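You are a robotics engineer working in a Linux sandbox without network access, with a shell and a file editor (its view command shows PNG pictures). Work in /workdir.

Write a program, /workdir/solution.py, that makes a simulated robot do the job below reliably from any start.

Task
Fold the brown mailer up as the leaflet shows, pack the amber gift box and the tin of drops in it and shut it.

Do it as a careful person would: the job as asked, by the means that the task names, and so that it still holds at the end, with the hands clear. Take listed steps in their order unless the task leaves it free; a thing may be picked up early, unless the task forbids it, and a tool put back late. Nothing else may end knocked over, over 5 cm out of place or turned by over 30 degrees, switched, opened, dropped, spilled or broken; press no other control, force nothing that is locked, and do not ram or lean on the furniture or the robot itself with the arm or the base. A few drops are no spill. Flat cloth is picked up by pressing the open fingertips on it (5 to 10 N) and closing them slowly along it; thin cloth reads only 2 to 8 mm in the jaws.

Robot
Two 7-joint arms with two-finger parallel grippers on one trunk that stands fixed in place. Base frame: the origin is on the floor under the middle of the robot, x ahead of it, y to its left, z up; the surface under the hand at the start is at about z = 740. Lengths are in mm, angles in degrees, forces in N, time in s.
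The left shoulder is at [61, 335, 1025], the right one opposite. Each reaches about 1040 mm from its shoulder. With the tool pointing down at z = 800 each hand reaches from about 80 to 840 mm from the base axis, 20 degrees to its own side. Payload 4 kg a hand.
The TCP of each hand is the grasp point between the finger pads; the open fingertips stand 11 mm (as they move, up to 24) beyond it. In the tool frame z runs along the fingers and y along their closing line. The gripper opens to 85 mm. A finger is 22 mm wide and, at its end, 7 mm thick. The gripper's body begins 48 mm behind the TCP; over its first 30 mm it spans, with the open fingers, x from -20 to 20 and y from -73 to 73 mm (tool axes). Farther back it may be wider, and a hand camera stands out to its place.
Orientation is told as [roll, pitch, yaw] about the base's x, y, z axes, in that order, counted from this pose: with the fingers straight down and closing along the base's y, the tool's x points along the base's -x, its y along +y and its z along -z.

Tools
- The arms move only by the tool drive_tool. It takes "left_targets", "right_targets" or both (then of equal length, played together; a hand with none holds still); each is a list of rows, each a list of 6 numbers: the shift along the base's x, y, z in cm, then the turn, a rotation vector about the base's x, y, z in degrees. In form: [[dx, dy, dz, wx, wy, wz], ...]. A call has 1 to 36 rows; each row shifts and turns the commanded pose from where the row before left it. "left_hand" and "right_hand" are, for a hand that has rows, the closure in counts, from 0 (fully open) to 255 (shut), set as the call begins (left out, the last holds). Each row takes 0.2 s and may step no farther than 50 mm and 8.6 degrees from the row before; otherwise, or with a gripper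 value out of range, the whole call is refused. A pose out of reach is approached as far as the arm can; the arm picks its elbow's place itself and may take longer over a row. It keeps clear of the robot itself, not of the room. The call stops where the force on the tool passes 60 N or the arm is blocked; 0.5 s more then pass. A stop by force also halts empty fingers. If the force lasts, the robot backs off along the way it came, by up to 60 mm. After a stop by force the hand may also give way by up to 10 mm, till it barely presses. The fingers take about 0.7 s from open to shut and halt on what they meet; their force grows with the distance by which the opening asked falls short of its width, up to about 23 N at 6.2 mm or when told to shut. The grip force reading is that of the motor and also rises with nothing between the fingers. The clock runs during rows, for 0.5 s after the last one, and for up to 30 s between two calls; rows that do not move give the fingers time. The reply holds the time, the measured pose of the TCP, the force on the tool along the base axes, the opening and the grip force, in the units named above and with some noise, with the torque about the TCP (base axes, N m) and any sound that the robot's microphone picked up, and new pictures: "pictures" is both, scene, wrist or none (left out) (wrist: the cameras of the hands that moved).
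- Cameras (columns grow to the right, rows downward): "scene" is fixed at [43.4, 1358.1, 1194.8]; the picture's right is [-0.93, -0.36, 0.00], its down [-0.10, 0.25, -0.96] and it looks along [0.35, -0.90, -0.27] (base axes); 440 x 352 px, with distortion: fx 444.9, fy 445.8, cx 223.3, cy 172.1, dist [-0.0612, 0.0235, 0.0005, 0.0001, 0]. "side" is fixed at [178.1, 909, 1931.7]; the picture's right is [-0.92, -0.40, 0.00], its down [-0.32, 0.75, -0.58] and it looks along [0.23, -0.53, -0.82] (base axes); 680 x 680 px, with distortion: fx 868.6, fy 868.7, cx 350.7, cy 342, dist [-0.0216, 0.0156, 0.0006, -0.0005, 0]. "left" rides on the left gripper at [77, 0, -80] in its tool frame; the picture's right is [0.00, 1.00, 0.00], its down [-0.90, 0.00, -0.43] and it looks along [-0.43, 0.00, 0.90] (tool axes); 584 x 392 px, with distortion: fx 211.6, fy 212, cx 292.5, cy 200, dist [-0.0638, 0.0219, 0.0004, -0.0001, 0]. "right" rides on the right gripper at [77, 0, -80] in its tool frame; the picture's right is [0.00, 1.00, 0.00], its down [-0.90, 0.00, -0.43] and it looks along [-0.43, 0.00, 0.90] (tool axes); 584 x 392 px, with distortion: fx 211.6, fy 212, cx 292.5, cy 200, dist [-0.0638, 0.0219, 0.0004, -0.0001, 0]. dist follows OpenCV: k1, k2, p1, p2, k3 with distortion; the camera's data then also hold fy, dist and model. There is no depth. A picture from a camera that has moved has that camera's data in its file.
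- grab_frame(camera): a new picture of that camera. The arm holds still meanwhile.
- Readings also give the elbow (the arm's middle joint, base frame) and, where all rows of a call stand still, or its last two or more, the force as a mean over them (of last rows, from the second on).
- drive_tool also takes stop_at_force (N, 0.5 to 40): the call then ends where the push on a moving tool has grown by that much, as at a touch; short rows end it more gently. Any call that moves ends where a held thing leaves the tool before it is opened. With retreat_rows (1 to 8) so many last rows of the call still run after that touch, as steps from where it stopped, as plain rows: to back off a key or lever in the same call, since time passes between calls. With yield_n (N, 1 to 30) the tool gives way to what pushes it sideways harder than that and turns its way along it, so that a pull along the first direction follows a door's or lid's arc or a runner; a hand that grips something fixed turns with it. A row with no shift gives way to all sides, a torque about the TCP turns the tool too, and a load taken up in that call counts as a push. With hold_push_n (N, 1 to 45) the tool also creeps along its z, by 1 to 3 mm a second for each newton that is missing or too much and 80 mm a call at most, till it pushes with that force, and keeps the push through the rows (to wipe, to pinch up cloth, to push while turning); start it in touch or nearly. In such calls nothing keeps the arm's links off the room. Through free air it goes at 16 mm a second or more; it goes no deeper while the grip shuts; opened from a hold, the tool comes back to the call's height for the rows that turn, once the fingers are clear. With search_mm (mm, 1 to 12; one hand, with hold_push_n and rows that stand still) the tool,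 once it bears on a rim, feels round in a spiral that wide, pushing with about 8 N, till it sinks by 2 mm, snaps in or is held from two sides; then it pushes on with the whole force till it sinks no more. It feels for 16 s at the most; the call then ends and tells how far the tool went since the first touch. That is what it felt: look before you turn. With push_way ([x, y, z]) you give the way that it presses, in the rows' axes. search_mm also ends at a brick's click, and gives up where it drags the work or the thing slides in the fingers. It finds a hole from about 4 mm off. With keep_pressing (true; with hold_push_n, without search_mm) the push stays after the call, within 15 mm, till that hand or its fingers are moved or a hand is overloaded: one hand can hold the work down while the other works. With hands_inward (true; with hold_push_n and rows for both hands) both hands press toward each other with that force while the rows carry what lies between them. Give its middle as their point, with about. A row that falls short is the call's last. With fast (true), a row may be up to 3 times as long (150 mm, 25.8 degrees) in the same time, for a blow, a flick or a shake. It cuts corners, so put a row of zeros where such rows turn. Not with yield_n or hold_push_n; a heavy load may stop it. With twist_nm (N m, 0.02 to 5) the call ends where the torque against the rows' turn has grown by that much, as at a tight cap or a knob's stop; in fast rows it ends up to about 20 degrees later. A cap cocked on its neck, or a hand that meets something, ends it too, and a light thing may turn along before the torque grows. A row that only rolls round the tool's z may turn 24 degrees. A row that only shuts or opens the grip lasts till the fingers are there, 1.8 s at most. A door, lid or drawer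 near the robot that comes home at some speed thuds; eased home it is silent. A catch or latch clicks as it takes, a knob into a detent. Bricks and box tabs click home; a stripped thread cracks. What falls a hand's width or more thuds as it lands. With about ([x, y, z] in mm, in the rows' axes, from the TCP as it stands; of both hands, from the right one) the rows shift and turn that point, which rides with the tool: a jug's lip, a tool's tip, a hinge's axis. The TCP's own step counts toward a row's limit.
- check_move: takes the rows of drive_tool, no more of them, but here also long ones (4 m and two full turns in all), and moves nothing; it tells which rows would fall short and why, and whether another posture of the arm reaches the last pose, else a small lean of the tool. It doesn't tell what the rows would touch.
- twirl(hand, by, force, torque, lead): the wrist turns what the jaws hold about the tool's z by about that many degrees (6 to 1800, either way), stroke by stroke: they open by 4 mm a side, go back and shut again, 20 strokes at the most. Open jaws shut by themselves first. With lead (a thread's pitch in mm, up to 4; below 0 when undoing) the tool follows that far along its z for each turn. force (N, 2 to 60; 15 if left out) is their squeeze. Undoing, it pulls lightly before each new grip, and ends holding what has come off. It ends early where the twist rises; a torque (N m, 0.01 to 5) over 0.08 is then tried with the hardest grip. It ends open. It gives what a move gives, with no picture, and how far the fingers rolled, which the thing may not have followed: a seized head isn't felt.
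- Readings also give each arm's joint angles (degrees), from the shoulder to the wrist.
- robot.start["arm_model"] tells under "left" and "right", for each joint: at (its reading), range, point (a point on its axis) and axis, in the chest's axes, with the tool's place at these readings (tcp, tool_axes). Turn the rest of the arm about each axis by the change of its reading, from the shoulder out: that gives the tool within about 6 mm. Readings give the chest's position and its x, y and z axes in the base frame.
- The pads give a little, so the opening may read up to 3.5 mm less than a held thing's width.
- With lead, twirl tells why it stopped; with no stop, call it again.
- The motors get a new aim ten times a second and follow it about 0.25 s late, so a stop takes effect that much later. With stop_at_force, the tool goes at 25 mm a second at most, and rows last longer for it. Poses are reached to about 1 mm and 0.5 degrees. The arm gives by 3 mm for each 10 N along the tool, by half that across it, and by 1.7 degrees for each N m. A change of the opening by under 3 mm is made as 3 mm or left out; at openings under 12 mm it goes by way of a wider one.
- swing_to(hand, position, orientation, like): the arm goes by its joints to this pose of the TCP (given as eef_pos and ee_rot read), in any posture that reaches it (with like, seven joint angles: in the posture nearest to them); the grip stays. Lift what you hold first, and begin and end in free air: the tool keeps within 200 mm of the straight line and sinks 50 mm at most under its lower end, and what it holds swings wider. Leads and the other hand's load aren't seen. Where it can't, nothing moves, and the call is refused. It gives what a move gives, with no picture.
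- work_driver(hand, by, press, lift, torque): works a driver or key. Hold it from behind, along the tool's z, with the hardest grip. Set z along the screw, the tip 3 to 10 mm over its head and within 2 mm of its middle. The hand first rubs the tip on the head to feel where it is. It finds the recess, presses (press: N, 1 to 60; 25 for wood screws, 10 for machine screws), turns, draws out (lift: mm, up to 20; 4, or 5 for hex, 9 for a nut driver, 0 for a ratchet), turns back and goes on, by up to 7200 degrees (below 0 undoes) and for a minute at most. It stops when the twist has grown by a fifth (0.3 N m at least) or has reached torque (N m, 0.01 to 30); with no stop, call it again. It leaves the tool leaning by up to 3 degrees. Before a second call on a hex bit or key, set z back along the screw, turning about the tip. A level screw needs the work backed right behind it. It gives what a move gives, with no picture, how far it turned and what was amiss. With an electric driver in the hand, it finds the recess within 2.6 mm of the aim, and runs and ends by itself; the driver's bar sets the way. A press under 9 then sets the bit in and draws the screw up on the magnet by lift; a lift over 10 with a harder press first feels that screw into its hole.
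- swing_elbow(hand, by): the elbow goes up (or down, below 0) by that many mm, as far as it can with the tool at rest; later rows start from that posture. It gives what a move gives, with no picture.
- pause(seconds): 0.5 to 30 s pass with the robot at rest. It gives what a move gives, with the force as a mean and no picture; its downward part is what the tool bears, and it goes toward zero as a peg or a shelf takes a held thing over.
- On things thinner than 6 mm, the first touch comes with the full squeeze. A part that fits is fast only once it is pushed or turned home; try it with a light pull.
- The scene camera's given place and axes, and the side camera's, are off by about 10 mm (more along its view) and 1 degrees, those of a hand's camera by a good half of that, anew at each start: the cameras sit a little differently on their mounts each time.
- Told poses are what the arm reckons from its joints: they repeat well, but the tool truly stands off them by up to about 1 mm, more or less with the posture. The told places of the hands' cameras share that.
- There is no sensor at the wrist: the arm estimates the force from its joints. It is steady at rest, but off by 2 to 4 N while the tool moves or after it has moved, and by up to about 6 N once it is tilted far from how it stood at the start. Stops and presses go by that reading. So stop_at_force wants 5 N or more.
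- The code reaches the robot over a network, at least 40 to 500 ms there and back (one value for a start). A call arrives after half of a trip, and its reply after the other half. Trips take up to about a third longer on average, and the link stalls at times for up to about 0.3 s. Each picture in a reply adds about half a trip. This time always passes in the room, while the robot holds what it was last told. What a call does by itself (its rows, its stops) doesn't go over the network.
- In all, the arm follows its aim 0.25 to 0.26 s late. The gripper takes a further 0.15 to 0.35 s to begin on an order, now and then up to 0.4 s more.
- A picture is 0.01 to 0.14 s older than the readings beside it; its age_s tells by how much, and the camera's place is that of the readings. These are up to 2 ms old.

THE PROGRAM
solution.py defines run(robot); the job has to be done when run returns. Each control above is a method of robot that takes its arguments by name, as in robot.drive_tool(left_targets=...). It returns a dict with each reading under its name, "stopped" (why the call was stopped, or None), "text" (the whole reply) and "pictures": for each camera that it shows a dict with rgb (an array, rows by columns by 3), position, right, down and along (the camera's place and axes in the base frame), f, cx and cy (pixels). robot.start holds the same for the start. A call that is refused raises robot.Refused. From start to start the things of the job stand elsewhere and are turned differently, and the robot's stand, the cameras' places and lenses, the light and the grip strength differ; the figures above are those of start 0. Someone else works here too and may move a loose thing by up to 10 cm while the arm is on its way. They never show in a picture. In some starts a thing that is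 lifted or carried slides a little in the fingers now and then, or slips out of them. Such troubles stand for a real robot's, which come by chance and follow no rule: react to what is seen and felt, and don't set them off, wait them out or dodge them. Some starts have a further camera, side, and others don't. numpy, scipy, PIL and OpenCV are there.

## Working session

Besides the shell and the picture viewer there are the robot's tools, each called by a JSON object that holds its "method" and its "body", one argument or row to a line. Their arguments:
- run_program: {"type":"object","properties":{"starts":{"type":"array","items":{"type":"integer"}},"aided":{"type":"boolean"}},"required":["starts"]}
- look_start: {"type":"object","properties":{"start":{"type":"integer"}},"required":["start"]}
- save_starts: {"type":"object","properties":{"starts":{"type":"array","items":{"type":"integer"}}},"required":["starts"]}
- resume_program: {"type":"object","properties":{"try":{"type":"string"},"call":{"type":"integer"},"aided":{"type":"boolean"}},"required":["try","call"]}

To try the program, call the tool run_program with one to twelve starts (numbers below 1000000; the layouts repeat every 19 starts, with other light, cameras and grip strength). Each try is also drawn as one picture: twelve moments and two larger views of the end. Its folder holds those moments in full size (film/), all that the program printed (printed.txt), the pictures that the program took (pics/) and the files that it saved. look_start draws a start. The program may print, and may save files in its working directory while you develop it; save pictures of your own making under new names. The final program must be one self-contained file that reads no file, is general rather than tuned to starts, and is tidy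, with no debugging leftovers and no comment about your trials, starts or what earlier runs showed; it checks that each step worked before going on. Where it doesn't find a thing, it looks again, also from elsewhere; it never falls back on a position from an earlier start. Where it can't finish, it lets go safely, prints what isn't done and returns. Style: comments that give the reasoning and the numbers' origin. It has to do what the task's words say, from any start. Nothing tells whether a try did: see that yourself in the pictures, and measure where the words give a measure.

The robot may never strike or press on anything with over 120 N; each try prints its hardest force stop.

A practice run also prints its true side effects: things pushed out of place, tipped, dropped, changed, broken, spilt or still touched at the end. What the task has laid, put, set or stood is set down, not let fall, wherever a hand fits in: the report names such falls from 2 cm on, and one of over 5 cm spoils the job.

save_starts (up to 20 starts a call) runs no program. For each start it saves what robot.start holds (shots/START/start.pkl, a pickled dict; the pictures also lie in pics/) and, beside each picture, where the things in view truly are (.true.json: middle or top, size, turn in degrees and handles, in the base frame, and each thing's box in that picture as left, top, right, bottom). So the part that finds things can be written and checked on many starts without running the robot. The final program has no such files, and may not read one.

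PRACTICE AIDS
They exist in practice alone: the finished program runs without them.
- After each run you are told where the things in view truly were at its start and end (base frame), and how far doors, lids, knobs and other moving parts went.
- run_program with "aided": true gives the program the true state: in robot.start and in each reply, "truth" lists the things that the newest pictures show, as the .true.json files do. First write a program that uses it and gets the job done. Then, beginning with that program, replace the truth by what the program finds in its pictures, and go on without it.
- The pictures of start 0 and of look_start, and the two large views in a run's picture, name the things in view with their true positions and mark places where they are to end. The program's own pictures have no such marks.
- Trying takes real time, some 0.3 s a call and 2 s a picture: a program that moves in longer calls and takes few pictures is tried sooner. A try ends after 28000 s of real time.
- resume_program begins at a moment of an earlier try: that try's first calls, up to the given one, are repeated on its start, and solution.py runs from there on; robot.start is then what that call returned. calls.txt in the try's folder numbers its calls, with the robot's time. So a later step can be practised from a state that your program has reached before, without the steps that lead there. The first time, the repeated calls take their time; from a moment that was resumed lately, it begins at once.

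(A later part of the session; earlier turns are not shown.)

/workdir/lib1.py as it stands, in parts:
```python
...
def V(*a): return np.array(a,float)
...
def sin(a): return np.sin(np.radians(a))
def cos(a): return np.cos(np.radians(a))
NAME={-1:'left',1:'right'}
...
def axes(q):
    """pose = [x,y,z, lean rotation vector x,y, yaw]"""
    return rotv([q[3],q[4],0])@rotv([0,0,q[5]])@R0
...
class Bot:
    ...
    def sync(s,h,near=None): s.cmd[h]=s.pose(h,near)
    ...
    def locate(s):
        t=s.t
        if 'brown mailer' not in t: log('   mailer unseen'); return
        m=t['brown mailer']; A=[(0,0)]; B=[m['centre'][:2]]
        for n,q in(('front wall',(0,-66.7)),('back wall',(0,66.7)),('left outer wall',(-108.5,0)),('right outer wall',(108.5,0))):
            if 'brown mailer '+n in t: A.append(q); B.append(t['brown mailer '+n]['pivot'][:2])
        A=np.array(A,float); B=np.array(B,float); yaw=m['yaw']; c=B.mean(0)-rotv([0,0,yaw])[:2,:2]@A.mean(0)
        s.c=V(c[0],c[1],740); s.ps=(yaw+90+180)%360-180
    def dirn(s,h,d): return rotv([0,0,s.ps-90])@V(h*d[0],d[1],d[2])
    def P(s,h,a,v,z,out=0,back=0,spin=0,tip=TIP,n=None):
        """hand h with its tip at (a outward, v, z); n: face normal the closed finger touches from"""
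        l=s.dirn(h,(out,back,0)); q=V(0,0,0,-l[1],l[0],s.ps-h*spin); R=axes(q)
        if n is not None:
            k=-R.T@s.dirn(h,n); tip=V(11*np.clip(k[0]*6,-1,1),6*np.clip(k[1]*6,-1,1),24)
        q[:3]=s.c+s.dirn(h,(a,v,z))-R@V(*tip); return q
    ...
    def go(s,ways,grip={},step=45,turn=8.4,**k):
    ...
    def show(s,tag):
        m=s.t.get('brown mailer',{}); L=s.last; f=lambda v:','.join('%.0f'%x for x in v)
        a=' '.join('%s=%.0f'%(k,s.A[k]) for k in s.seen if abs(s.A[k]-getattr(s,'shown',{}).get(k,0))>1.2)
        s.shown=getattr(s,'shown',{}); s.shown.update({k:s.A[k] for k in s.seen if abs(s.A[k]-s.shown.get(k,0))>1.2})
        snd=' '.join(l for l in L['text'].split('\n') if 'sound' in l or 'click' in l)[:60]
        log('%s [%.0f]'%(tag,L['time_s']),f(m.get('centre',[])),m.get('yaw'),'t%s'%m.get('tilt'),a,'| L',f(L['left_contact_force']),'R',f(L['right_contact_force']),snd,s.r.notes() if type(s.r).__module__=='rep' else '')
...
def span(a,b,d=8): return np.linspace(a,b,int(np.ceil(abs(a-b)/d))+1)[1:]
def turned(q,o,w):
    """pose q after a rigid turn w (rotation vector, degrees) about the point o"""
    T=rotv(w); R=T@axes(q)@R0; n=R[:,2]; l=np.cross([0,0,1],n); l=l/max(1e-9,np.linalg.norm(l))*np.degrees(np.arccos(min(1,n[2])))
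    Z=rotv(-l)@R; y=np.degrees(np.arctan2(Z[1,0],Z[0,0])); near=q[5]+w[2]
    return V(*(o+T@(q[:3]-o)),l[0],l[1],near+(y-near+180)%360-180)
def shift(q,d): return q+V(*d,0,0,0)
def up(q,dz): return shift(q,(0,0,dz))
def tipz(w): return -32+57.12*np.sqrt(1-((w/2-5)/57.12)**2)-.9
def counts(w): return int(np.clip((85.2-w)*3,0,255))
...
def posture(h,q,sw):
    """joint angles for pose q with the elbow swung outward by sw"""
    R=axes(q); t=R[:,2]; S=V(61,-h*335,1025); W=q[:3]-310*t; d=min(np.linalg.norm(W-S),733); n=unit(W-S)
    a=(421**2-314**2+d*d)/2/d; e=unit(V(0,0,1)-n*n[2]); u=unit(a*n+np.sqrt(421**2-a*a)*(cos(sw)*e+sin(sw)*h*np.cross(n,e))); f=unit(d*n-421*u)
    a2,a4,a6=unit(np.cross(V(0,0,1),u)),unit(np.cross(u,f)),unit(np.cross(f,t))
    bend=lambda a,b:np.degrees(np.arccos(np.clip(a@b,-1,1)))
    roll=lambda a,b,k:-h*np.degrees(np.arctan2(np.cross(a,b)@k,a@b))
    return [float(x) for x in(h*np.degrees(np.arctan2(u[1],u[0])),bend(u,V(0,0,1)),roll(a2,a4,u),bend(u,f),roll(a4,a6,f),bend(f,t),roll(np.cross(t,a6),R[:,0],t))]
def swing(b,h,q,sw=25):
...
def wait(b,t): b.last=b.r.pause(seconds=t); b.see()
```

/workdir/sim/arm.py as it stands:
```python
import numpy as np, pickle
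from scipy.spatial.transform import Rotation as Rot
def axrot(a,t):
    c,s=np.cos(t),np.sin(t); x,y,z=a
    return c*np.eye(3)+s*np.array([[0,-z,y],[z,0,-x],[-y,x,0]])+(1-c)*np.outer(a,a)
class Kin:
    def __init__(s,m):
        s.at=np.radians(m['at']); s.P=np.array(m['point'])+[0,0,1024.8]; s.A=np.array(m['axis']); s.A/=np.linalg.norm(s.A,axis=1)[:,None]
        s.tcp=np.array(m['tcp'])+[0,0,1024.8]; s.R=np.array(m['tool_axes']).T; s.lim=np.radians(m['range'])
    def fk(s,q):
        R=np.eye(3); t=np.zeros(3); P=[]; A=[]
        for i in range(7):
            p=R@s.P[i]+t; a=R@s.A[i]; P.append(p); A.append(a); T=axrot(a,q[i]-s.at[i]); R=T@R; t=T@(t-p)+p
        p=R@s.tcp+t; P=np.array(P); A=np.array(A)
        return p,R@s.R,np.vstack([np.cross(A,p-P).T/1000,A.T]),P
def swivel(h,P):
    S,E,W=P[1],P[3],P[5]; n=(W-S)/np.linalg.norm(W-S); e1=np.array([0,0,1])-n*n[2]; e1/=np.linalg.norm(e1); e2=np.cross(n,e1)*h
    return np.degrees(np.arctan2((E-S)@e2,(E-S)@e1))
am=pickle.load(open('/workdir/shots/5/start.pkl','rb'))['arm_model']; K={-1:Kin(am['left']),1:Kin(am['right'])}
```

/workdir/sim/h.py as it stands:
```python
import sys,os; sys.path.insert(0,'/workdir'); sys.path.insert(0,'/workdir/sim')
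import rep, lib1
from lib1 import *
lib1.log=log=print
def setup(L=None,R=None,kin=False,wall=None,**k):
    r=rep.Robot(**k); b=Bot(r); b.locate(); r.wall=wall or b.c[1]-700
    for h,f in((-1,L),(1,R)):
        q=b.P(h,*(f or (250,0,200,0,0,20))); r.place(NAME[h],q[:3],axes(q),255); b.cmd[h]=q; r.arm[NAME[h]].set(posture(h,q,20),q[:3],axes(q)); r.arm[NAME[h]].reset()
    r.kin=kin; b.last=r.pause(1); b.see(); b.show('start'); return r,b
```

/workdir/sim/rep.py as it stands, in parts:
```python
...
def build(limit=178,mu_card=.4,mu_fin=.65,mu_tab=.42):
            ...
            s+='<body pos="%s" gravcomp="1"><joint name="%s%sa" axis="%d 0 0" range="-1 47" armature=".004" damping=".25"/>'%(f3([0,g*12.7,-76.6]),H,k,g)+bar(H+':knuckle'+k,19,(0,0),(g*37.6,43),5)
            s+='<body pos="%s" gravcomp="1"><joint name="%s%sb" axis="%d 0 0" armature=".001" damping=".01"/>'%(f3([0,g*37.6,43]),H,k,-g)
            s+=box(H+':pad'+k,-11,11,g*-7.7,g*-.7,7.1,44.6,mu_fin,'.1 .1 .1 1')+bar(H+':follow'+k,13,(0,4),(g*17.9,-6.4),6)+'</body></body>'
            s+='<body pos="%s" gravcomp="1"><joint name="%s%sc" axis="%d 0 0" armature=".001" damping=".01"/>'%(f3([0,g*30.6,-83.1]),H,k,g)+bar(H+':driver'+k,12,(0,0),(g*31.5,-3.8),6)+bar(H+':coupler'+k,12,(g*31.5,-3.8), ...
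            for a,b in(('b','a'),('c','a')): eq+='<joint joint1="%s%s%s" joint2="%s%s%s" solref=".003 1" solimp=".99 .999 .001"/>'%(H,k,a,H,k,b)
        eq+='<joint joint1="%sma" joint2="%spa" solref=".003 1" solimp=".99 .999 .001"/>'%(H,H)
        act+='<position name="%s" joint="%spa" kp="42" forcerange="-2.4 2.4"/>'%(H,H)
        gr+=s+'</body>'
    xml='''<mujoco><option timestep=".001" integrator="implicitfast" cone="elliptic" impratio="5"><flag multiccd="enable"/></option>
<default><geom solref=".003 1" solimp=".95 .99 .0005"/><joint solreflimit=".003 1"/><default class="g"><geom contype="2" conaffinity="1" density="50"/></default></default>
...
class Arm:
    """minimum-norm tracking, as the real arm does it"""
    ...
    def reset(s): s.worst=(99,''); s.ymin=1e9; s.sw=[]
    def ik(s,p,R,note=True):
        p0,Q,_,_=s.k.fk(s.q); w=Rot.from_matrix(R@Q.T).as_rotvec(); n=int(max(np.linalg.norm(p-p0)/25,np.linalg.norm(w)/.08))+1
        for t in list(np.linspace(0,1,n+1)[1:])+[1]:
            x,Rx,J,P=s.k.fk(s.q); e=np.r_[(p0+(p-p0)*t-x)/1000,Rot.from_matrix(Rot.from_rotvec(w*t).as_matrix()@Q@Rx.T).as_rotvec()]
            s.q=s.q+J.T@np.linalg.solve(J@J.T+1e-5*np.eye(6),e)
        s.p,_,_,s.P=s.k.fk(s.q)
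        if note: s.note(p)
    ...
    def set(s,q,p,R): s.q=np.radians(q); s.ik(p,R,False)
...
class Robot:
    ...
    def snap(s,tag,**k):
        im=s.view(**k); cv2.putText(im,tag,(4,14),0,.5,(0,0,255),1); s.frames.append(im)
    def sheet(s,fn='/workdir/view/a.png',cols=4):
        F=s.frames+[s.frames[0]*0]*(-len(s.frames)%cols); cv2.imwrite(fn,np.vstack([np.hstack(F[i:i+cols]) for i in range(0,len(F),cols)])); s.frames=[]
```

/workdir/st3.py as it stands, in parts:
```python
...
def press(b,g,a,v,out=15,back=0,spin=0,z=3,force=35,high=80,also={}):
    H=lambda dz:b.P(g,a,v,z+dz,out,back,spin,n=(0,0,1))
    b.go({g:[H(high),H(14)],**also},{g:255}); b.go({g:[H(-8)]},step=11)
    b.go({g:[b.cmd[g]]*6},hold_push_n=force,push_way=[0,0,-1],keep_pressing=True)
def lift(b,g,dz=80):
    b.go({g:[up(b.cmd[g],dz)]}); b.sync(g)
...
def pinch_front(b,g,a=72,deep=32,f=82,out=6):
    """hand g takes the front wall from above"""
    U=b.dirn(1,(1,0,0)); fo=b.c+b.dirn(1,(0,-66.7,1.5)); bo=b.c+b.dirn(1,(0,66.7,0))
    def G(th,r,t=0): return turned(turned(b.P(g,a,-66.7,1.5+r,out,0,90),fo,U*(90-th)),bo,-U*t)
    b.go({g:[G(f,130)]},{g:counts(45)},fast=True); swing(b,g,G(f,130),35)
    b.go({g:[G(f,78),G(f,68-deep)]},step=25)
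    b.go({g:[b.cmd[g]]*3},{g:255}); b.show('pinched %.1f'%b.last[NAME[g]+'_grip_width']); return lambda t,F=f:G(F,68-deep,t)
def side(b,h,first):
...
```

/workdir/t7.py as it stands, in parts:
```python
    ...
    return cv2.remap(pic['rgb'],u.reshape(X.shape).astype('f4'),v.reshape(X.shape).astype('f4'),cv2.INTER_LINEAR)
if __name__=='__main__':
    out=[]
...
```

```bash
cd /workdir && cat > st4.py <<'E'
def lidpt(a,r,d,lam): return V(a,66.7-r*sin(lam)-d*cos(lam),68.8+r*cos(lam)-d*sin(lam))
def wing(b,h,lam=4,top=178,l=46,r=56):
    def E(t):
        la=lam+np.interp(t,[0,30,90,150],[0,8,2,-6])
        m=V(sin(t),cos(t)*cos(la),cos(t)*sin(la)); p=lidpt(97+l*cos(t)+1.5*sin(t),r,l*sin(t)-1.5*cos(t),la)
        return b.P(h,*p,np.interp(t,[0,90,170],[18,32,18]),np.interp(t,[0,60,150],[6,0,-10]),0,n=m)
    s=shift(E(0),b.dirn(h,(0,35,0))); side=b.dirn(h,(1,0,0))
    b.go({h:[shift(up(s,30),70*side),s]})
    for a,c in((-15,45),(45,90),(90,135),(135,top)):
        b.go({h:[E(x) for x in span(a,c,15)]}); b.show('wing%d'%c)
    b.snap('wing',az=140 if h<0 else 220)
    b.go({h:[E(x) for x in span(top,62,24)]+[shift(up(E(62),30),60*side)]}); b.show('wing rest')
def floor(b,g): press(b,g,-g*-25,-25,12,-15,force=38,high=110)
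def wings(b,h):
    g=-h
    b.go({h:[up(b.cmd[h],60),b.P(h,230,0,190,18,0,0)],g:[up(b.cmd[g],60),b.P(g,100,-60,150,12,-15,0)]},fast=True); b.locate()
    swing(b,h,b.cmd[h],25); swing(b,g,b.cmd[g],25)
    press(b,g,10,-25,12,-15,force=38,high=110); wing(b,h)
def tuck(b,h=1,a=62,pitch=80,lam=-10):
    g=-h; U=b.dirn(1,(1,0,0)); o=b.c+b.dirn(h,lidpt(0,0,0,0)); k=b.c+b.dirn(h,lidpt(0,130,0,0))
    def G(T,la,d=32): return turned(turned(b.P(h,*lidpt(a,130+d,0,0),8,0,90),k,-U*T*-1),o,U*la)
    b.go({h:[b.P(h,220,0,290,8,0,45)]},{h:0},fast=True); swing(b,h,G(0,3,90),15)
    b.go({h:[G(0,3)]}); b.go({h:[G(0,3)]*4},{h:255}); b.show('tuck pinched %.1f'%b.last[NAME[h]+'_grip_width'])
    n=12; way=[G((pitch-lam)*i/n,3+(lam-3)*i/n) for i in range(n+1)]
    b.go({h:way[1:]}); b.show('pitched'); b.snap('pitched',az=250)
    b.go({h:[G(75,-6),G(60,-2),G(45,0)]}); b.go({h:[G(45,0)]*2+[G(45,0,85)]},{h:counts(40)}); b.show('tuck rest')
    def S(T,w,la=0,d=46,tilt=0):
        """front finger on the tuck, d from its crease"""
        p=lidpt(a,130+d*cos(T)+1.5*sin(T),d*sin(T)-1.5*cos(T),0); q=b.P(h,*p,8,0,90,tip=(0,0,tipz(w)))
        q=shift(q,b.dirn(h,(0,w/2+(3.5 if T<100 else 0),0)))
        return turned(turned(q,b.c+b.dirn(h,p),-U*tilt),o,U*la)
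    b.go({h:[up(S(45,60),45)]},{h:counts(60)})
    b.go({h:[S(T,60,-3) for T in span(30,120,15)]}); b.show('T120'); b.snap('T120',az=250)
    b.go({h:[S(135,45,-2)]*2},{h:counts(45)}); b.show('T135')
    b.go({h:[S(150,26)]*3},{h:counts(26)}); b.show('T150 %.1f'%b.last[NAME[h]+'_grip_width']); b.snap('T150',az=250)
    lift(b,g,110); b.go({g:[b.P(g,200,-20,190,15,0,30)]})
    C=lambda la:up(S(150,26,la,tilt=np.interp(la,[0,50],[0,18])),-3)
    for a0,a1 in((0,25),(25,50),(50,72)):
        b.go({h:[C(x) for x in span(a0,a1,6)]}); b.show('lid%d'%a1)
    b.snap('lid72',az=250)
    Q=lambda la,dz=0:up(b.P(g,*lidpt(45,70,-1.5,la),20,0,30,n=(0,0,1)),dz)
    b.go({g:[Q(72,60),Q(72,10)]}); b.go({g:[Q(73)]}); b.show('on lid')
    q=b.cmd[h]; b.go({h:[q,shift(q,-20*axes(q)[:,2]),shift(q,-45*axes(q)[:,2]+b.dirn(h,(0,-12,0))),shift(q,-90*axes(q)[:,2]+b.dirn(h,(0,-20,0)))]},{h:counts(36)},step=10); b.show('let go'); b.snap('let go',az=250)
    b.go({g:[Q(x) for x in span(73,90,3)]}); b.show('lid90')
    b.go({g:[Q(90,-6)]},pictures='both'); b.show('pressed')
    b.go({h:[b.P(h,150,-60,170,15,0,40)]},{h:255},fast=True)
    press(b,h,30,-50,15,0,40,z=71,force=20,high=60); wait(b,3); b.show('pressed front')
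    b.go({g:[up(b.cmd[g],60)],h:[up(b.cmd[h],60)]},step=10,pictures='both'); b.show('released'); b.snap('end',az=220)
E
cat > sim/t3.py <<'E'
from h import *
exec(open('/workdir/st3.py').read()); exec(open('/workdir/st4.py').read())
A={'B':(88,151),'F':(88,144),'lid':(6,22),**{k:(90,171) for k in('LFe','RFe','LBe','RBe')},**{k:(90,100) for k in('Lo','Lt','Li','Ro','Rt','Ri')}}
r,b=setup((240,0,130,30,0,0),(100,-10,130,15,0,0),pose=(500,0,-90),angles=A)
wings(b,-1); lift(b,1,110); wings(b,1); tuck(b); r.sheet()
E
cd sim; time python3 t3.py 2>&1 | sed 's/ L[FB]e~L[oit]:[0-9]*//g; s/ R[FB]e~R[oit]:[0-9]*//g' | cut -c1-260
```

```text
start [1] 500,0,741 -89.8 t0 F=87 B=87 LFe=90 RFe=90 LBe=90 RBe=90 Lo=90 Lt=90 Li=90 Ro=90 Rt=90 Ri=90 | L -0,-0,-0 R -0,0,-0 
wing45 [13] 503,3,741 -87.4 t0 B=91 lid=16 Lw=31 | L 5,3,1 R -1,0,38  L:knucklem~Lw:1 B~Lt:5 B~Rt:5 L:padm~Lw:8 Lt~Lw:8 !! l j7=-183 sw15..32
wing90 [14] 502,3,741 -87.3 t0 lid=10 Lw=90 | L 3,6,-0 R -1,-1,38  B~Lt:3 B~Rt:3 Lt~Lw:5 L:padm~Lw:6
wing135 [15] 502,3,741 -87.4 t0 B=83 lid=-5 Lw=108 | L -2,1,0 R -0,-1,38  B~Lt:3 B~Rt:3 L:padm~Lw:7 L:padp~Lw:4
wing178 [16] 503,3,741 -87.6 t0 F=86 lid=-16 Lw=125 | L -3,1,1 R 0,0,38  L:knucklep~Lw:9 L:knucklem~Lw:3 L:padp~Lw:10
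wing rest [18] 503,3,741 -87.5 t0 lid=0 Lw=50 | L 0,0,-0 R 1,0,38  L:knucklep~Lw:3 L:padp~Lw:0
wing45 [31] 509,8,741 -83.6 t0 B=91 lid=12 Rw=46 | L 1,2,39 R 4,-1,0  R:knucklep~Rw:12 R:padp~Rw:5 R:padm~Rw:2 B~Lt:4 B~Rt:4 Lt~Lw:7 Rt~Rw:1
wing90 [32] 508,8,741 -83.5 t0 lid=2 Rw=84 | L 0,2,38 R 0,-3,0  B~Lt:2 B~Rt:2 R:padp~Rw:4
wing135 [33] 509,9,741 -83.1 t0 B=83 Rw=58 | L 1,2,37 R 0,0,0  R:padp~Rw:4 B~Lt:0 B~Rt:0
wing178 [34] 509,10,741 -82.7 t0 lid=0 Rw=53 | L 1,2,38 R 0,0,0 
wing rest [36] 509,10,741 -82.2 t0  | L 1,2,37 R 0,-0,-0  !! r j7=170 sw24..35
tuck pinched -1.6 [40] 510,12,741 -80.9 t0  | L 1,2,38 R 0,-0,0 
pitched [43] 510,14,741 -80.0 t0  | L 1,2,38 R -0,-0,-0  !! NEAR -15mm L:wrist/R:cam x1 ; r far sw-86..14 ; r inward -86
tuck rest [46] 510,15,741 -79.1 t0  | L 1,2,38 R -0,0,0  !! NEAR 10mm L:wrist/R:cam x2 ; r j4=140 sw-81..-31 ; r inward -81
T120 [50] 511,18,741 -76.2 t0 lid=-3 | L 1,2,38 R -0,-0,0  R:padp~tuck:1 R:followp~tuck:3 R:couplerp~tuck:10 !! NEAR 16mm L:wrist/R:cam x1 ; r inward -52
T135 [51] 511,19,741 -75.4 t0 lid=1 | L 1,2,37 R 0,-0,-0  R:couplerp~tuck:12 !! r inward -50
T150 26.2 [52] 511,19,741 -75.0 t0  | L 1,2,39 R -0,-0,-0  !! r inward -50
lid25 [56] 512,21,741 -74.2 t0  | L -0,0,-0 R -0,-0,-0  !! r inward -49
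lid50 [58] 513,21,741 -74.0 t0  | L -0,0,0 R -0,-0,-0  !! r inward -45
lid72 [59] 513,22,741 -73.7 t0  | L 0,-0,0 R -0,-0,-0  !! r j4=142 sw-66..-43 ; r inward -66
on lid [61] 514,23,741 -73.3 t0  | L -0,0,-0 R -0,0,-0 
let go [64] 513,22,741 -74.0 t0 F=83 | L -0,0,-0 R -0,0,-0  F~R:padm:3 !! r j4=153 sw-66..-63 ; r inward -66
lid90 [66] 513,23,741 -73.7 t0  | L -0,0,-0 R -0,0,0 
pressed [67] 513,23,741 -73.5 t0  | L -0,0,-0 R -0,0,0 
pressed front [77] 504,19,741 -75.4 t0  | L 0,-0,0 R 0,0,0  L:side~lid:1 !! NEAR 8mm L:vision/R:vision x3 ; r j4=148 sw-50..-26 ; r inward -50
released [79] 504,19,741 -75.1 t0  | L 0,-0,0 R -0,0,0  !! NEAR 0mm L:vision/R:vision x1 ; r inward -36
real	0m15.160s
user	0m15.115s
sys	0m0.105s
```

```bash
cd /workdir && sed -i 's/impratio="5">/impratio="20" noslip_iterations="2">/' sim/rep.py && cat > st4.py <<'E'
def lidpt(a,r,d,lam): return V(a,66.7-r*sin(lam)-d*cos(lam),68.8+r*cos(lam)-d*sin(lam))
def wing(b,h,l=47,r=58,out=55,hold=.5):
    def S(t,w,la):
        """the front finger's tip on the wing's outer face, the other finger behind the lid"""
        p=lidpt(97+l*cos(t)+1.5*sin(t),r,l*sin(t)-1.5*cos(t),la)
        q=b.P(h,*p,out,0,90,tip=(-9*min(1,sin(min(t,90))*2),0,tipz(w)))
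        return shift(q,b.dirn(h,(0,w/2+np.interp(t,[70,100],[7,0]),0)))
    side=b.dirn(h,(1,0,0)); s=shift(S(0,20,0),b.dirn(h,(0,25,0)))
    b.go({h:[shift(s,60*side),s]},{h:counts(20)})
    b.go({h:[S(0,20,2),S(15,20,10),S(30,20,12),S(45,20,12)]}); b.show('w45')
    b.go({h:[S(60,45,10),S(75,45,8)]},{h:counts(45)}); b.show('w75')
    b.go({h:[S(85,68,3),S(100,68,0),S(115,68,0),S(130,68,0)]},{h:counts(68)}); b.show('w130'); b.snap('w130',az=140 if h<0 else 220)
    b.go({h:[S(145,38,0)]*2},{h:counts(38)}); b.show('w145')
    b.go({h:[S(160,20,0)]*2},{h:counts(20)}); b.show('w160')
    b.go({h:[S(178,5,0)]*2},{h:counts(6)}); b.show('w178 %.1f'%b.last[NAME[h]+'_grip_width']); b.snap('w178',az=140 if h<0 else 220)
    b.go({h:[S(150,38,0),S(130,68,0),S(100,68,0),S(70,68,0),shift(S(70,68,0),70*side)]},{h:counts(68)}); b.show('wing rest')
def wings(b,h):
    g=-h
    b.go({h:[up(b.cmd[h],60),b.P(h,250,20,170,30,0,45)],g:[up(b.cmd[g],60),b.P(g,60,-60,150,12,-8,0)]},fast=True); b.locate()
    swing(b,h,b.P(h,240,70,150,55,0,90),10); swing(b,g,b.cmd[g],25)
    press(b,g,-25,-36,12,-8,force=38,high=110); wing(b,h)
def tuck_roll(b,h=-1,top=104):
    U=b.dirn(1,(1,0,0)); k=b.c+b.dirn(h,lidpt(0,130,0,0)); side=b.dirn(h,(1,0,0))
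    G=lambda T,a=64:turned(b.P(h,*lidpt(a,130+34,0,0),90,0,90),k,U*T)
    b.go({h:[b.P(h,220,60,230,60,0,90),G(0,140)]},{h:0}); b.go({h:[G(0)]}); b.go({h:[G(0)]*4},{h:255}); b.show('tuck pinched %.1f'%b.last[NAME[h]+'_grip_width'])
    b.go({h:[G(T) for T in span(0,top)]}); b.show('rolled'); b.snap('rolled',az=140)
    b.go({h:[G(T) for T in span(top,52)]}); b.go({h:[G(52)]*2+[G(52,150)]},{h:counts(30)}); b.show('tuck rest')
    b.go({h:[b.P(h,230,20,240,45,0,70)]},fast=True)
def close(b,h=1,a=15):
    g=-h; U=b.dirn(1,(1,0,0)); o=b.c+b.dirn(h,lidpt(0,0,0,0))
    def S(T,w,la=0,d=46,tilt=0):
        """front finger on the tuck, d from its crease"""
        p=lidpt(a,130+d*cos(T)+1.5*sin(T),d*sin(T)-1.5*cos(T),0); q=b.P(h,*p,0,0,90,tip=(0,0,tipz(w)))
        q=shift(q,b.dirn(h,(0,w/2+np.interp(T,[80,110],[5,0]),0)))
        return turned(turned(q,b.c+b.dirn(h,p),-U*tilt),o,U*la)
    b.go({h:[b.P(h,220,40,290,15,0,90)]},{h:counts(60)},fast=True); swing(b,h,up(S(45,60),45),45)
    b.go({h:[S(T,60,-3) for T in span(30,120,15)]}); b.show('T120'); b.snap('T120',az=250)
    b.go({h:[S(135,45,-2)]*2},{h:counts(45)}); b.show('T135')
    b.go({h:[S(150,26)]*3},{h:counts(26)}); b.show('T150 %.1f'%b.last[NAME[h]+'_grip_width']); b.snap('T150',az=250)
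    b.go({g:[shift(b.cmd[g],30*-axes(b.cmd[g])[:,2]),shift(b.cmd[g],110*-axes(b.cmd[g])[:,2])]}); b.sync(g); b.go({g:[b.P(g,220,-20,190,20,0,30)]})
    C=lambda la:up(S(150,26,la,tilt=np.interp(la,[0,72],[0,25])),-3)
    for a0,a1 in((0,25),(25,50),(50,72)):
        b.go({h:[C(x) for x in span(a0,a1,6)]}); b.show('lid%d'%a1)
    b.snap('lid72',az=250)
    Q=lambda la,dz=0:up(b.P(g,*lidpt(60,70,-1.5,la),28,0,30,n=(0,0,1)),dz)
    b.go({g:[Q(72,60),Q(72,10)]}); b.go({g:[Q(73)]}); b.show('on lid')
    q=b.cmd[h]; b.go({h:[q,shift(q,-20*axes(q)[:,2]),shift(q,-45*axes(q)[:,2]+b.dirn(h,(0,-12,0))),shift(q,-90*axes(q)[:,2]+b.dirn(h,(0,-20,0)))]},{h:counts(36)},step=10); b.show('let go'); b.snap('let go',az=250)
    b.go({g:[Q(x) for x in span(73,90,3)]}); b.show('lid90')
    b.go({g:[Q(90,-6)]},pictures='both'); b.show('pressed')
    b.go({h:[b.P(h,150,-60,170,15,0,40)]},{h:255},fast=True)
    press(b,h,50,-48,25,0,30,z=71,force=20,high=60); wait(b,3); b.show('pressed front')
    b.go({g:[up(b.cmd[g],60)],h:[up(b.cmd[h],60)]},step=10,pictures='both'); b.show('released'); b.snap('end',az=220)
E
cat > sim/t3.py <<'E'
from h import *
exec(open('/workdir/st3.py').read()); exec(open('/workdir/st4.py').read())
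A={'B':(88,151),'F':(88,144),'lid':(6,22),**{k:(90,171) for k in('LFe','RFe','LBe','RBe')},**{k:(90,100) for k in('Lo','Lt','Li','Ro','Rt','Ri')}}
r,b=setup((240,0,130,30,0,0),(100,-10,130,15,0,0),pose=(500,0,-90),angles=A)
wings(b,-1); tuck_roll(b); lift(b,1,110); wings(b,1); close(b); r.sheet()
E
cd sim; time python3 t3.py 2>&1 | sed 's/ L[FB]e~L[oit]:[0-9]*//g; s/ R[FB]e~R[oit]:[0-9]*//g' | cut -c1-260
```

```text
/workdir/lib1.py:59: UserWarning: Gimbal lock detected. Setting third angle to zero since it is not possible to uniquely determine all angles.
  s.last=s.r.drive_tool(**a,**k); s.see()
start [1] 500,0,741 -89.8 t0 F=87 B=87 LFe=90 RFe=90 LBe=90 RBe=90 Lo=90 Lt=90 Li=90 Ro=90 Rt=90 Ri=90 | L -0,-0,-0 R -0,0,-0 
w45 [13] 504,3,742 -88.2 t0 F=86 B=91 lid=20 Lt=91 Lw=26 | L 7,9,-1 R 0,-1,38  L:padp~Lw:10 B~Lt:5 B~Rt:5 Lt~Lw:27 !! l j7=-207 sw11..19
w75 [14] 501,-5,744 -89.0 t2 Lw=31 | L 13,27,5 R -4,-11,42  Lt~Lw:103 L:padp~Lw:27 B~Lt:5 B~Rt:2 R:wrist~tuck:1
w130 [15] 498,-15,744 -90.9 t2 tuck=-3 Li=88 Lw=28 | L 19,36,8 R -7,-23,43  B~Lt:25 B~Rt:22 R:wrist~tuck:3 Lt~Lw:106 L:padp~Lw:41 L:padp~lid:6
w145 [16] 498,-14,741 -90.9 t0 lid=24 Lt=93 Lw=23 | L 11,8,2 R -7,-21,41  B~Lt:27 B~Rt:27 R:wrist~tuck:2 Lt~Lw:94 L:padp~Lw:31 L:followp~Lw:12 L:couplerp~Lw:4 L:padp~lid:1
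w160 [17] 498,-13,741 -91.0 t0 tuck=-1 Lw=19 | L 6,5,2 R -6,-20,40  B~Lt:8 B~Rt:7 Lt~Lw:30 R:wrist~tuck:1 L:couplerp~Lw:8
w178 6.2 [18] 498,-12,741 -91.2 t0 lid=22 Lt=91 | L 2,3,2 R -6,-18,40  B~Lt:2 B~Rt:2 Lt~Lw:23 L:couplerp~Lw:4
wing rest [20] 501,3,741 -84.3 t0 B=89 lid=9 Li=90 Lw=12 | L -0,0,-0 R -5,-3,39  B~Lt:12 B~Rt:12 R:wrist~tuck:3 Lt~Lw:50 L:couplerp~Lw:11 Rt~Rw:3 L:followp~Lw:14 L:padp~lid:13 L:padp~Lw:6
tuck pinched 5.4 [24] 504,5,741 -84.0 t0 B=84 | L -0,0,-0 R -1,-1,38  L:padp~tuck:22 L:padm~tuck:22
rolled [27] 506,6,741 -83.3 t0 tuck=101 Lw=-3 | L -2,-2,-0 R 1,-0,38  L:padp~tuck:31 L:padm~tuck:31 L:palm~Lw:2 !! l j7=252 sw28..44
tuck rest [30] 506,7,741 -82.9 t0 lid=7 tuck=49 Lw=7 | L -0,0,-0 R 2,0,37  L:padp~tuck:23 L:padm~tuck:24 L:palm~Lw:2 !! l j7=245 sw31..42
w45 [45] 509,8,741 -81.6 t0 F=84 B=91 lid=12 tuck=45 Rw=50 | L -1,1,38 R 5,-2,-2  R:padm~Rw:7 B~Lt:2 B~Rt:2 L:wrist~tuck:2 !! l j7=183 sw8..26
w75 [46] 509,8,741 -81.6 t0 Rw=86 | L -1,1,38 R 3,-4,-2  B~Lt:2 B~Rt:2 L:wrist~tuck:2 R:padm~Rw:5
w130 [47] 509,8,741 -81.6 t0 B=83 lid=2 Rw=115 | L -1,1,38 R -2,-1,-0  B~Lt:1 B~Rt:1 L:wrist~tuck:0 R:padm~Rw:5
w145 [48] 510,9,741 -81.0 t0 lid=6 Rw=117 | L 1,2,38 R -3,-6,-7  R:knucklep~lid:29 R:padm~Rw:28
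w160 [49] 511,11,741 -79.9 t0  | L 4,4,38 R -1,-8,-8  R:knucklep~lid:32 R:padm~Rw:28
w178 56.7 [50] 513,13,741 -78.7 t0 Rw=120 | L 7,5,38 R -4,-8,-8  R:knucklep~lid:30 R:padm~Rw:29
wing rest [51] 512,12,741 -78.6 t0 Rw=64 | L 5,4,37 R 0,-0,-0  R:knucklep~lid:29 R:padm~Rw:29
T120 [56] 509,12,741 -78.4 t0 lid=19 tuck=78 | L 0,4,39 R 1,8,36  R:padm~tuck:53 L:wrist~tuck:16 Rt~Rw:13
T135 [56] 510,14,741 -78.0 t0 lid=13 tuck=128 | L 2,4,38 R -2,1,5  R:padm~tuck:20 Rt~Rw:5 L:side~tuck:5 !! NEAR 13mm L:wrist/R:couplerm x1
T150 27.6 [58] 510,14,741 -77.9 t0 tuck=145 | L 2,3,38 R -1,0,6  R:padp~lid:9 R:padm~tuck:7 !! NEAR 9mm L:wrist/R:couplerm x1
lid25 [62] 508,18,741 -82.3 t0 B=90 lid=19 Rt=93 Ri=88 Rw=44 | L 0,0,-0 R 7,2,18  R:padp~lid:16 R:padm~tuck:6 Rt~Rw:102 !! NEAR 19mm L:side/R:couplerm x2
lid50 [63] 497,19,741 -82.3 t0 lid=41 tuck=153 Li=88 Lw=-4 Rw=0 | L -0,-0,0 R 1,3,10  R:padp~lid:26 R:padm~tuck:5 Rt~Rw:261 B~Lt:42 B~Rt:57 Lt~Lw:53 Ri~Rw:2 Ro~Rw:2
lid72 [65] 498,21,741 -82.0 t0 lid=68 tuck=154 Lw=-23 Rw=-22 | L -0,-0,0 R -2,3,8  B~Lt:12 B~Rt:12 R:padp~lid:12 R:padm~tuck:5 Lt~Lw:52 Rt~Rw:58
on lid [67] 499,21,741 -81.9 t0 lid=70 | L -0,-0,2 R -1,3,4  B~Lt:4 B~Rt:4 R:padp~lid:11 R:padm~tuck:5 Lt~Lw:39 Rt~Rw:31 L:padp~lid:5 !! NEAR 13mm L:cam/R:vision x2
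let go [70] 501,22,741 -78.9 t0 tuck=98 | L 2,2,5 R -0,-0,-0  B~Lt:4 B~Rt:3 L:padp~lid:10 R:padm~tuck:5 Lt~Lw:38 Rt~Rw:30 R:padp~lid:4 F~tuck:1 !! NEAR 14mm L:cam/R:vision x1
lid90 [72] 501,23,741 -78.8 t0 lid=87 tuck=92 Rt=92 Lw=-30 Rw=-31 | L -0,2,7 R -0,-0,0  F~tuck:1 B~Lt:3 B~Rt:3 L:padp~lid:8 Lt~Lw:38 Rt~Rw:30
pressed [73] 501,24,741 -78.7 t0 lid=89 tuck=90 Ri=89 | L 0,5,14 R 0,0,0  B~Lt:2 B~Rt:2 L:padp~lid:35 Lt~Lw:37 Rt~Rw:31
pressed front [83] 501,30,741 -78.0 t0  | L -1,2,14 R -2,1,21  B~Lt:2 B~Rt:3 L:padp~lid:36 Lt~Lw:39 Rt~Rw:34 F~tuck:1 R:padm~lid:32
released [85] 499,26,745 -78.3 t3 lid=65 tuck=98 Lw=-21 Rw=-20 | L 0,-0,0 R 1,-0,1  L:padp~lid:1 R:padm~lid:3 Lt~Lw:34 Rt~Rw:29 F~tuck:1 B~Lt:1 B~Rt:1
real	0m43.734s
user	0m43.569s
sys	0m0.123s
```

```bash
cd /workdir && cat > st4.py <<'E'
def lidpt(a,r,d,lam): return V(a,66.7-r*sin(lam)-d*cos(lam),68.8+r*cos(lam)-d*sin(lam))
def back_off(b,h,d):
    b.go({h:[shift(b.cmd[h],-d*axes(b.cmd[h])[:,2])]}); b.sync(h)
def hold_front(b,g,out=38,sw=35):
    """pinch the front wall near hand g's end, leaning outward"""
    q=turned(b.P(g,58,-66.7,47,out,0,90),b.c+b.dirn(1,(0,-66.7,1.5)),b.dirn(1,(3,0,0))); ax=axes(q)[:,2]
    b.go({g:[b.P(g,200,-60,190,15,0,60)]},{g:counts(30)},fast=True); swing(b,g,shift(q,-90*ax),sw)
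    b.go({g:[shift(q,-40*ax),q]},step=25); b.go({g:[q]*3},{g:255}); b.go({g:[up(q,-5)]}); b.show('front held %.1f'%b.last[NAME[g]+'_grip_width'])
def free_front(b,g):
    b.go({g:[up(b.cmd[g],5)]*3},{g:counts(25)}); back_off(b,g,90)
def wing(b,h,out=45,top=156,hold=8,spin=90,sw=20):
    o=b.c+b.dirn(h,lidpt(97,0,0,0))
    q=b.P(h,*lidpt(97+27,72,0,0),out,0,spin); G=lambda t,s=0:turned(shift(q,-s*axes(q)[:,2]),o,(0,0,-h*t))
    b.go({h:[b.P(h,250,0,250,15,0,60)]},{h:counts(50)},fast=True); swing(b,h,G(0,90),sw)
    b.go({h:[G(0)]}); b.go({h:[G(0)]*3},{h:255}); b.show('wing pinched %.1f'%b.last[NAME[h]+'_grip_width'])
    for a,c in((0,90),(90,140),(140,top)): b.go({h:[G(t) for t in span(a,c)]}); b.show('w%d'%c)
    b.snap('wing',az=180-h*30); wait(b,hold); b.show('wing held')
    b.go({h:[G(t) for t in span(top,90)]}); b.go({h:[G(90)]*2+[G(90,70)]},{h:counts(22)}); b.show('wing rest')
def close(b,h=1,a=15,pitch=88,lam=-12,sw=45):
    g=-h; U=b.dirn(1,(1,0,0)); o=b.c+b.dirn(h,lidpt(0,0,0,0)); k=b.c+b.dirn(h,lidpt(0,130,0,0))
    def G(T,la,d=32): return turned(turned(b.P(h,*lidpt(a,130+d,0,0),0,0,90),k,U*T),o,U*la)
    b.go({h:[up(b.cmd[h],60)]},{h:counts(75)}); swing(b,h,G(0,2,100),sw)
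    b.go({h:[G(0,2)]}); b.go({h:[G(0,2)]*4},{h:255}); b.show('tuck pinched %.1f'%b.last[NAME[h]+'_grip_width'])
    n=12; b.go({h:[G((pitch-lam)*i/n,2+(lam-2)*i/n) for i in range(1,n+1)]}); b.show('pitched'); b.snap('pitched',az=250); wait(b,5)
    b.go({h:[G(85,-8),G(70,-4),G(55,0)]}); b.go({h:[G(55,0)]*2+[G(55,0,85)]},{h:counts(30)}); b.show('tuck rest')
    def S(T,w,la=0,d=42,tilt=0):
        """front finger on the tuck, d from its crease"""
        p=lidpt(a,130+d*cos(T)+1.5*sin(T),d*sin(T)-1.5*cos(T),0); q=b.P(h,*p,0,0,90,tip=(0,0,tipz(w)))
        q=shift(q,b.dirn(h,(0,w/2+np.interp(T,[80,110],[5,0]),0)))
        return turned(turned(q,b.c+b.dirn(h,p),-U*tilt),o,U*la)
    b.go({h:[up(S(45,60),35)]},{h:counts(60)})
    b.go({h:[S(T,60,np.interp(T,[45,85,120],[0,3,-2])) for T in span(30,120,15)]}); b.show('T120'); b.snap('T120',az=250)
    b.go({h:[S(135,45,-2)]*2},{h:counts(42)}); b.show('T135')
    b.go({h:[S(150,25)]*3},{h:counts(25)}); b.show('T150 %.1f'%b.last[NAME[h]+'_grip_width']); b.snap('T150',az=250)
    free_front(b,g); b.go({g:[b.P(g,220,-20,190,25,0,60)]})
    C=lambda la:up(S(150,25,la,tilt=np.interp(la,[0,72],[0,25])),-3)
    for a0,a1 in((0,25),(25,50),(50,72)):
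        b.go({h:[C(x) for x in span(a0,a1,6)]}); b.show('lid%d'%a1)
    b.snap('lid72',az=250)
    Q=lambda la,dz=0:up(b.P(g,*lidpt(50,70,-1.5,la),20,10,130,n=(0,0,1)),dz)
    b.go({g:[Q(72,70),Q(72,10)]},{g:255}); b.go({g:[Q(73)]}); b.show('on lid')
    q=b.cmd[h]; b.go({h:[q,shift(q,-20*axes(q)[:,2]),shift(q,-45*axes(q)[:,2]+b.dirn(h,(0,-12,0))),shift(q,-90*axes(q)[:,2]+b.dirn(h,(0,-20,0)))]},{h:counts(36)},step=10); b.show('let go'); b.snap('let go',az=250)
    b.go({g:[Q(x) for x in span(73,90,3)]}); b.show('lid90')
    b.go({g:[Q(90,-6)]},pictures='both'); b.show('pressed')
    b.go({h:[b.P(h,150,-80,170,20,-15,60)]},{h:255},fast=True)
    press(b,h,40,-48,20,-20,40,z=71,force=20,high=60); wait(b,3); b.show('pressed front')
    b.go({g:[up(b.cmd[g],60)],h:[up(b.cmd[h],60)]},step=10,pictures='both'); b.show('released'); b.snap('end',az=220)
def lid_work(b):
    b.locate(); hold_front(b,1); wing(b,-1); free_front(b,1)
    b.go({1:[b.P(1,250,-40,250,15,0,60)]},fast=True); b.locate(); hold_front(b,-1); wing(b,1); close(b)
E
cat > sim/t3.py <<'E'
from h import *
exec(open('/workdir/st3.py').read()); exec(open('/workdir/st4.py').read())
A={'B':(88,151),'F':(88,144),'lid':(6,22),**{k:(90,171) for k in('LFe','RFe','LBe','RBe')},**{k:(90,100) for k in('Lo','Lt','Li','Ro','Rt','Ri')}}
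r,b=setup((240,0,130,10,0,20),(100,-10,130,15,0,20),pose=(520,0,-90),angles=A)
lid_work(b); r.sheet()
E
cd sim; time python3 -W ignore t3.py 2>&1 | sed 's/ L[FB]e~L[oit]:[0-9]*//g; s/ R[FB]e~R[oit]:[0-9]*//g' | cut -c1-260
```

```text
start [1] 520,0,741 -89.8 t0 F=87 B=87 LFe=90 RFe=90 LBe=90 RBe=90 Lo=90 Lt=90 Li=90 Ro=90 Rt=90 Ri=90 | L -0,-0,-0 R 0,0,-0 
front held 2.8 [7] 520,0,741 -89.8 t0  | L 0,-0,-0 R -0,-2,10 
wing pinched 2.8 [11] 520,1,741 -89.8 t0 B=89 | L 1,0,-0 R -1,-1,9  L:padm~Lw:31 L:padp~Lw:30
w90 [16] 520,1,741 -89.7 t0 Lw=90 | L 0,1,0 R -0,-1,9  L:padp~Lw:27 L:padm~Lw:30
w140 [19] 521,1,741 -89.8 t0 Lw=140 | L 0,2,-0 R 0,-1,9  L:padp~Lw:25 L:padm~Lw:27
w156 [21] 517,1,742 -87.8 t0 lid=-10 tuck=-6 Lw=144 | L 3,8,2 R -3,-6,10  L:padp~Lw:28 L:padm~Lw:26 L:couplerp~tuck:16
wing held [29] 516,0,741 -88.5 t0 tuck=-4 | L 3,4,1 R -3,-4,10  L:couplerp~tuck:12 L:padp~Lw:31 L:padm~Lw:26
wing rest [34] 521,1,741 -89.7 t0 B=88 lid=1 tuck=-0 Lw=85 | L -0,-0,0 R 0,-0,9  L:couplerp~tuck:6 L:padp~Lw:27 L:padm~Lw:27
front held 2.9 [43] 522,1,741 -89.0 t0 B=86 | L -0,2,9 R -0,-0,-0  R:knucklep~Ri:1 !! l j7=227 sw36..91
wing pinched 2.8 [47] 522,1,741 -89.1 t0 B=90 | L -0,1,9 R 0,-0,-0  R:padp~Rw:26 R:padm~Rw:25
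w90 [53] 522,1,742 -89.2 t0 Rw=90 | L -0,1,9 R 1,-1,-0  R:padp~Rw:33 R:padm~Rw:30
w140 [56] 522,1,742 -89.2 t0 Rw=140 | L -0,1,8 R 1,-1,-1  R:padp~Rw:31 R:padm~Rw:28
w156 [57] 518,1,742 -91.3 t0 lid=-9 tuck=-5 Rw=144 | L -2,6,9 R 3,-8,2  R:padp~Rw:22 R:padm~Rw:28 R:couplerm~tuck:14
wing held [65] 517,2,741 -90.7 t0 B=88 tuck=-4 | L -4,4,9 R 2,-4,1  R:couplerm~tuck:11 R:padp~Rw:25 R:padm~Rw:31
wing rest [71] 522,1,741 -89.2 t0 B=86 lid=1 tuck=-0 Rw=84 | L 0,-0,7 R -0,-0,0  R:couplerm~tuck:6 R:padp~Rw:30 R:padm~Rw:30
tuck pinched 2.8 [76] 522,1,741 -89.2 t0 B=90 | L -0,-0,7 R 0,-0,0  R:padp~tuck:23 R:padm~tuck:23
pitched [79] 524,1,741 -88.9 t0 B=83 tuck=95 | L 2,-0,7 R -1,0,2  R:padp~tuck:37 R:padm~tuck:38 !! NEAR -14mm L:cam/R:cam x1
tuck rest [87] 522,1,741 -89.1 t0 B=88 tuck=50 | L 0,-0,7 R -0,-0,0  R:padp~tuck:38 R:padm~tuck:33 !! NEAR -14mm L:cam/R:cam x1
T120 [90] 523,2,741 -88.9 t0 B=89 lid=6 tuck=117 | L 1,1,7 R -1,2,7  R:padm~tuck:9
T135 [91] 523,2,741 -89.0 t0 B=84 lid=4 tuck=129 | L 1,2,7 R -1,1,5  R:padm~tuck:8
T150 26.2 [92] 523,2,741 -88.9 t0 B=87 tuck=145 | L 1,1,6 R -1,1,5  R:padp~lid:9 R:padm~tuck:8
lid25 [98] 528,5,741 -89.0 t0 F=86 B=91 lid=25 | L 0,0,0 R 1,2,7  R:padp~lid:10 R:padm~tuck:6 B~Lt:3 B~Rt:3 Li~Lw:2
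lid50 [99] 528,5,741 -88.9 t0 lid=51 Lw=88 Rw=88 | L -0,0,-0 R -1,2,5  B~Lt:3 B~Rt:3 R:padp~lid:12 R:padm~tuck:6 Li~Lw:2 Ri~Rw:2
lid72 [100] 531,5,741 -88.9 t0 lid=73 tuck=142 | L -0,0,-0 R -1,2,4  B~Lt:2 B~Rt:2 R:padp~lid:12 R:padm~tuck:6 Li~Lw:1 Ri~Rw:1
on lid [104] 531,5,741 -88.9 t0  | L -0,-0,2 R -0,2,2  B~Lt:2 B~Rt:2 R:padp~lid:10 R:padm~tuck:7 Li~Lw:1 Ri~Rw:0 L:padm~lid:3
let go [107] 537,7,741 -83.4 t0 F=83 tuck=97 | L 1,1,3 R -0,-0,-0  B~Lt:2 B~Rt:2 L:padm~lid:6 R:padm~tuck:5 Li~Lw:1 Ri~Rw:1 R:padp~lid:4 F~tuck:1
lid90 [109] 537,8,741 -83.3 t0 lid=89 tuck=90 | L 1,1,3 R -0,-0,0  F~tuck:2 B~Lt:2 B~Rt:2 L:padm~lid:5 Li~Lw:1 Ri~Rw:1
pressed [109] 536,9,741 -83.3 t0 lid=91 tuck=89 | L 1,4,10 R -0,-0,0  B~Lt:2 B~Rt:2 L:padm~lid:10 Li~Lw:1 Ri~Rw:1 base~tuck:5 F~tuck:1
pressed front [119] 536,9,741 -83.4 t0  | L -0,2,9 R -1,-1,20  base~tuck:24 B~Lt:2 B~Rt:2 L:padm~lid:11 Li~Lw:1 Ri~Rw:1 R:padm~lid:20 F~R:padm:2 F~tuck:1
released [121] 536,9,741 -83.4 t0 lid=84 tuck=94 | L -0,-0,0 R 0,0,0  base~tuck:10 F~tuck:1 B~Lt:1 B~Rt:1 R:padm~lid:11 Li~Lw:1 Ri~Rw:1
real	1m12.233s
user	1m12.207s
sys	0m0.103s
```

```bash
cd /workdir && cat > sim/t4.py <<'E'
from h import *
class Fake: pass
b=Bot.__new__(Bot)
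def test(h,path,sw):
    A=rep.Arm(None,h); A.set(posture(h,path[0],sw),path[0][:3],axes(path[0])); A.reset()
    for q in path[1:]: A.ik(q[:3],axes(q))
    return A.worst[0],A.ymin,min(A.sw),max(A.sw)
def sidepath(h,o,sp):
    def E(t,over=14):
        out=max(0,o*(1-t/90)); r=139.5; v=-42+max(0,t-40)*.7
        return b.P(h,108.5+r*cos(t)+1.5*sin(t),v,1.5+r*sin(t)-1.5*cos(t),out,0,sp*max(0,1-t/80),tip=(0,h*7,24-over))
    u=E(9.5); away=b.dirn(h,(1,0,0))
    return [up(shift(u,35*away),50),shift(u,35*away),u]+[E(x) for x in span(10,88)]+[b.P(h,80,-8,33,0,0,0)]
def earpath(h,e,sp,o=52):
    W=82 if e<0 else 76
    w=V(0,e*cos(W),sin(W)); n=V(0,-e*sin(W),cos(W)); oo=V(105.5,e*66.7,1.5); U=V(1,0,0)
    def E(t,l=46):
        r=np.interp(t,[90,150],[24,17]); m=sin(t)*U-cos(t)*n; p=oo+r*w+l*(cos(t)*U+sin(t)*n)+1.5*m
        out,back=(np.interp(t,[0,90,170],[15,28,15]),np.interp(t,[0,120],[0,3])) if e<0 else (np.interp(t,[60,150],[o,40]),np.interp(t,[0,130],[12,-10]))
        return b.P(h,*p,out,back,sp,n=m)
    s=shift(E(0),b.dirn(h,(0,e*40,0))); side=b.dirn(h,(1,0,0))
    return [shift(up(s,50),60*side),s]+[E(x) for x in span(-20,172,18)]+[E(x) for x in span(172,60,28)]+[shift(up(E(60),50),60*side)]
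def scan(name,f,opts,ps=0):
    for o in opts:
        line=[]
        for h in(1,-1):
          for x,y,wall in((440,10,-700),(510,10,-700),(440,190,-520),(510,190,-520)):
            b.c=V(x,y,740); b.ps=ps; res=[]
            for sw in range(-10,81,10):
                m,ym,lo,hi=test(h,f(h,*o),sw)
                if m>4 and (h<0 or ym-wall>95) and lo>-20: res.append(sw)
            line.append('%d..%d'%(res[0],res[-1]) if res else '--')
        print(name,o,ps,'R',*line[:4],'L',*line[4:])
if __name__=='__main__':
  for ps in(0,-12):
    scan('side',sidepath,[(45,0),(45,25),(36,0),(36,25)],ps)
    scan('bear',earpath,[(1,20),(1,30)],ps); scan('fear',earpath,[(-1,0)],ps)
E
cd sim; time python3 t4.py
```

```text
side (45, 0) 0 R -- -- -- -- L 60..80 60..80 -10..-10 -10..-10
side (45, 25) 0 R -- -- -- -- L 50..80 50..80 60..80 60..80
side (36, 0) 0 R -- -- -- -- L 50..80 50..80 -10..80 -10..-10
side (36, 25) 0 R -- 40..40 -- -- L 40..80 40..80 50..80 50..80
bear (1, 20) 0 R -10..0 -10..50 -10..0 -- L -10..80 -10..80 -10..80 -10..80
bear (1, 30) 0 R -10..0 40..40 -- -- L -10..80 40..80 -10..80 50..80
fear (-1, 0) 0 R -10..50 -10..60 10..40 10..40 L -10..80 -10..80 -10..80 -10..80
side (45, 0) -12 R -- -- -- 20..30 L 80..80 80..80 -10..0 -10..0
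side (45, 25) -12 R -- -- -- 20..30 L 50..80 50..80 -10..80 -10..80
side (36, 0) -12 R 40..40 40..40 -- 30..30 L 60..80 70..80 -10..0 -10..0
side (36, 25) -12 R -- 30..40 -- 30..30 L 40..80 40..80 -10..80 -10..80
bear (1, 20) -12 R -10..0 -10..0 -10..10 -10..0 L -10..80 -- -10..80 --
bear (1, 30) -12 R -10..0 -10..-10 -10..10 -- L 50..80 -- -10..80 --
fear (-1, 0) -12 R -- 10..60 0..80 0..50 L -10..80 -10..80 -10..80 -10..80
real	0m17.367s
user	0m17.453s
sys	0m0.068s
```

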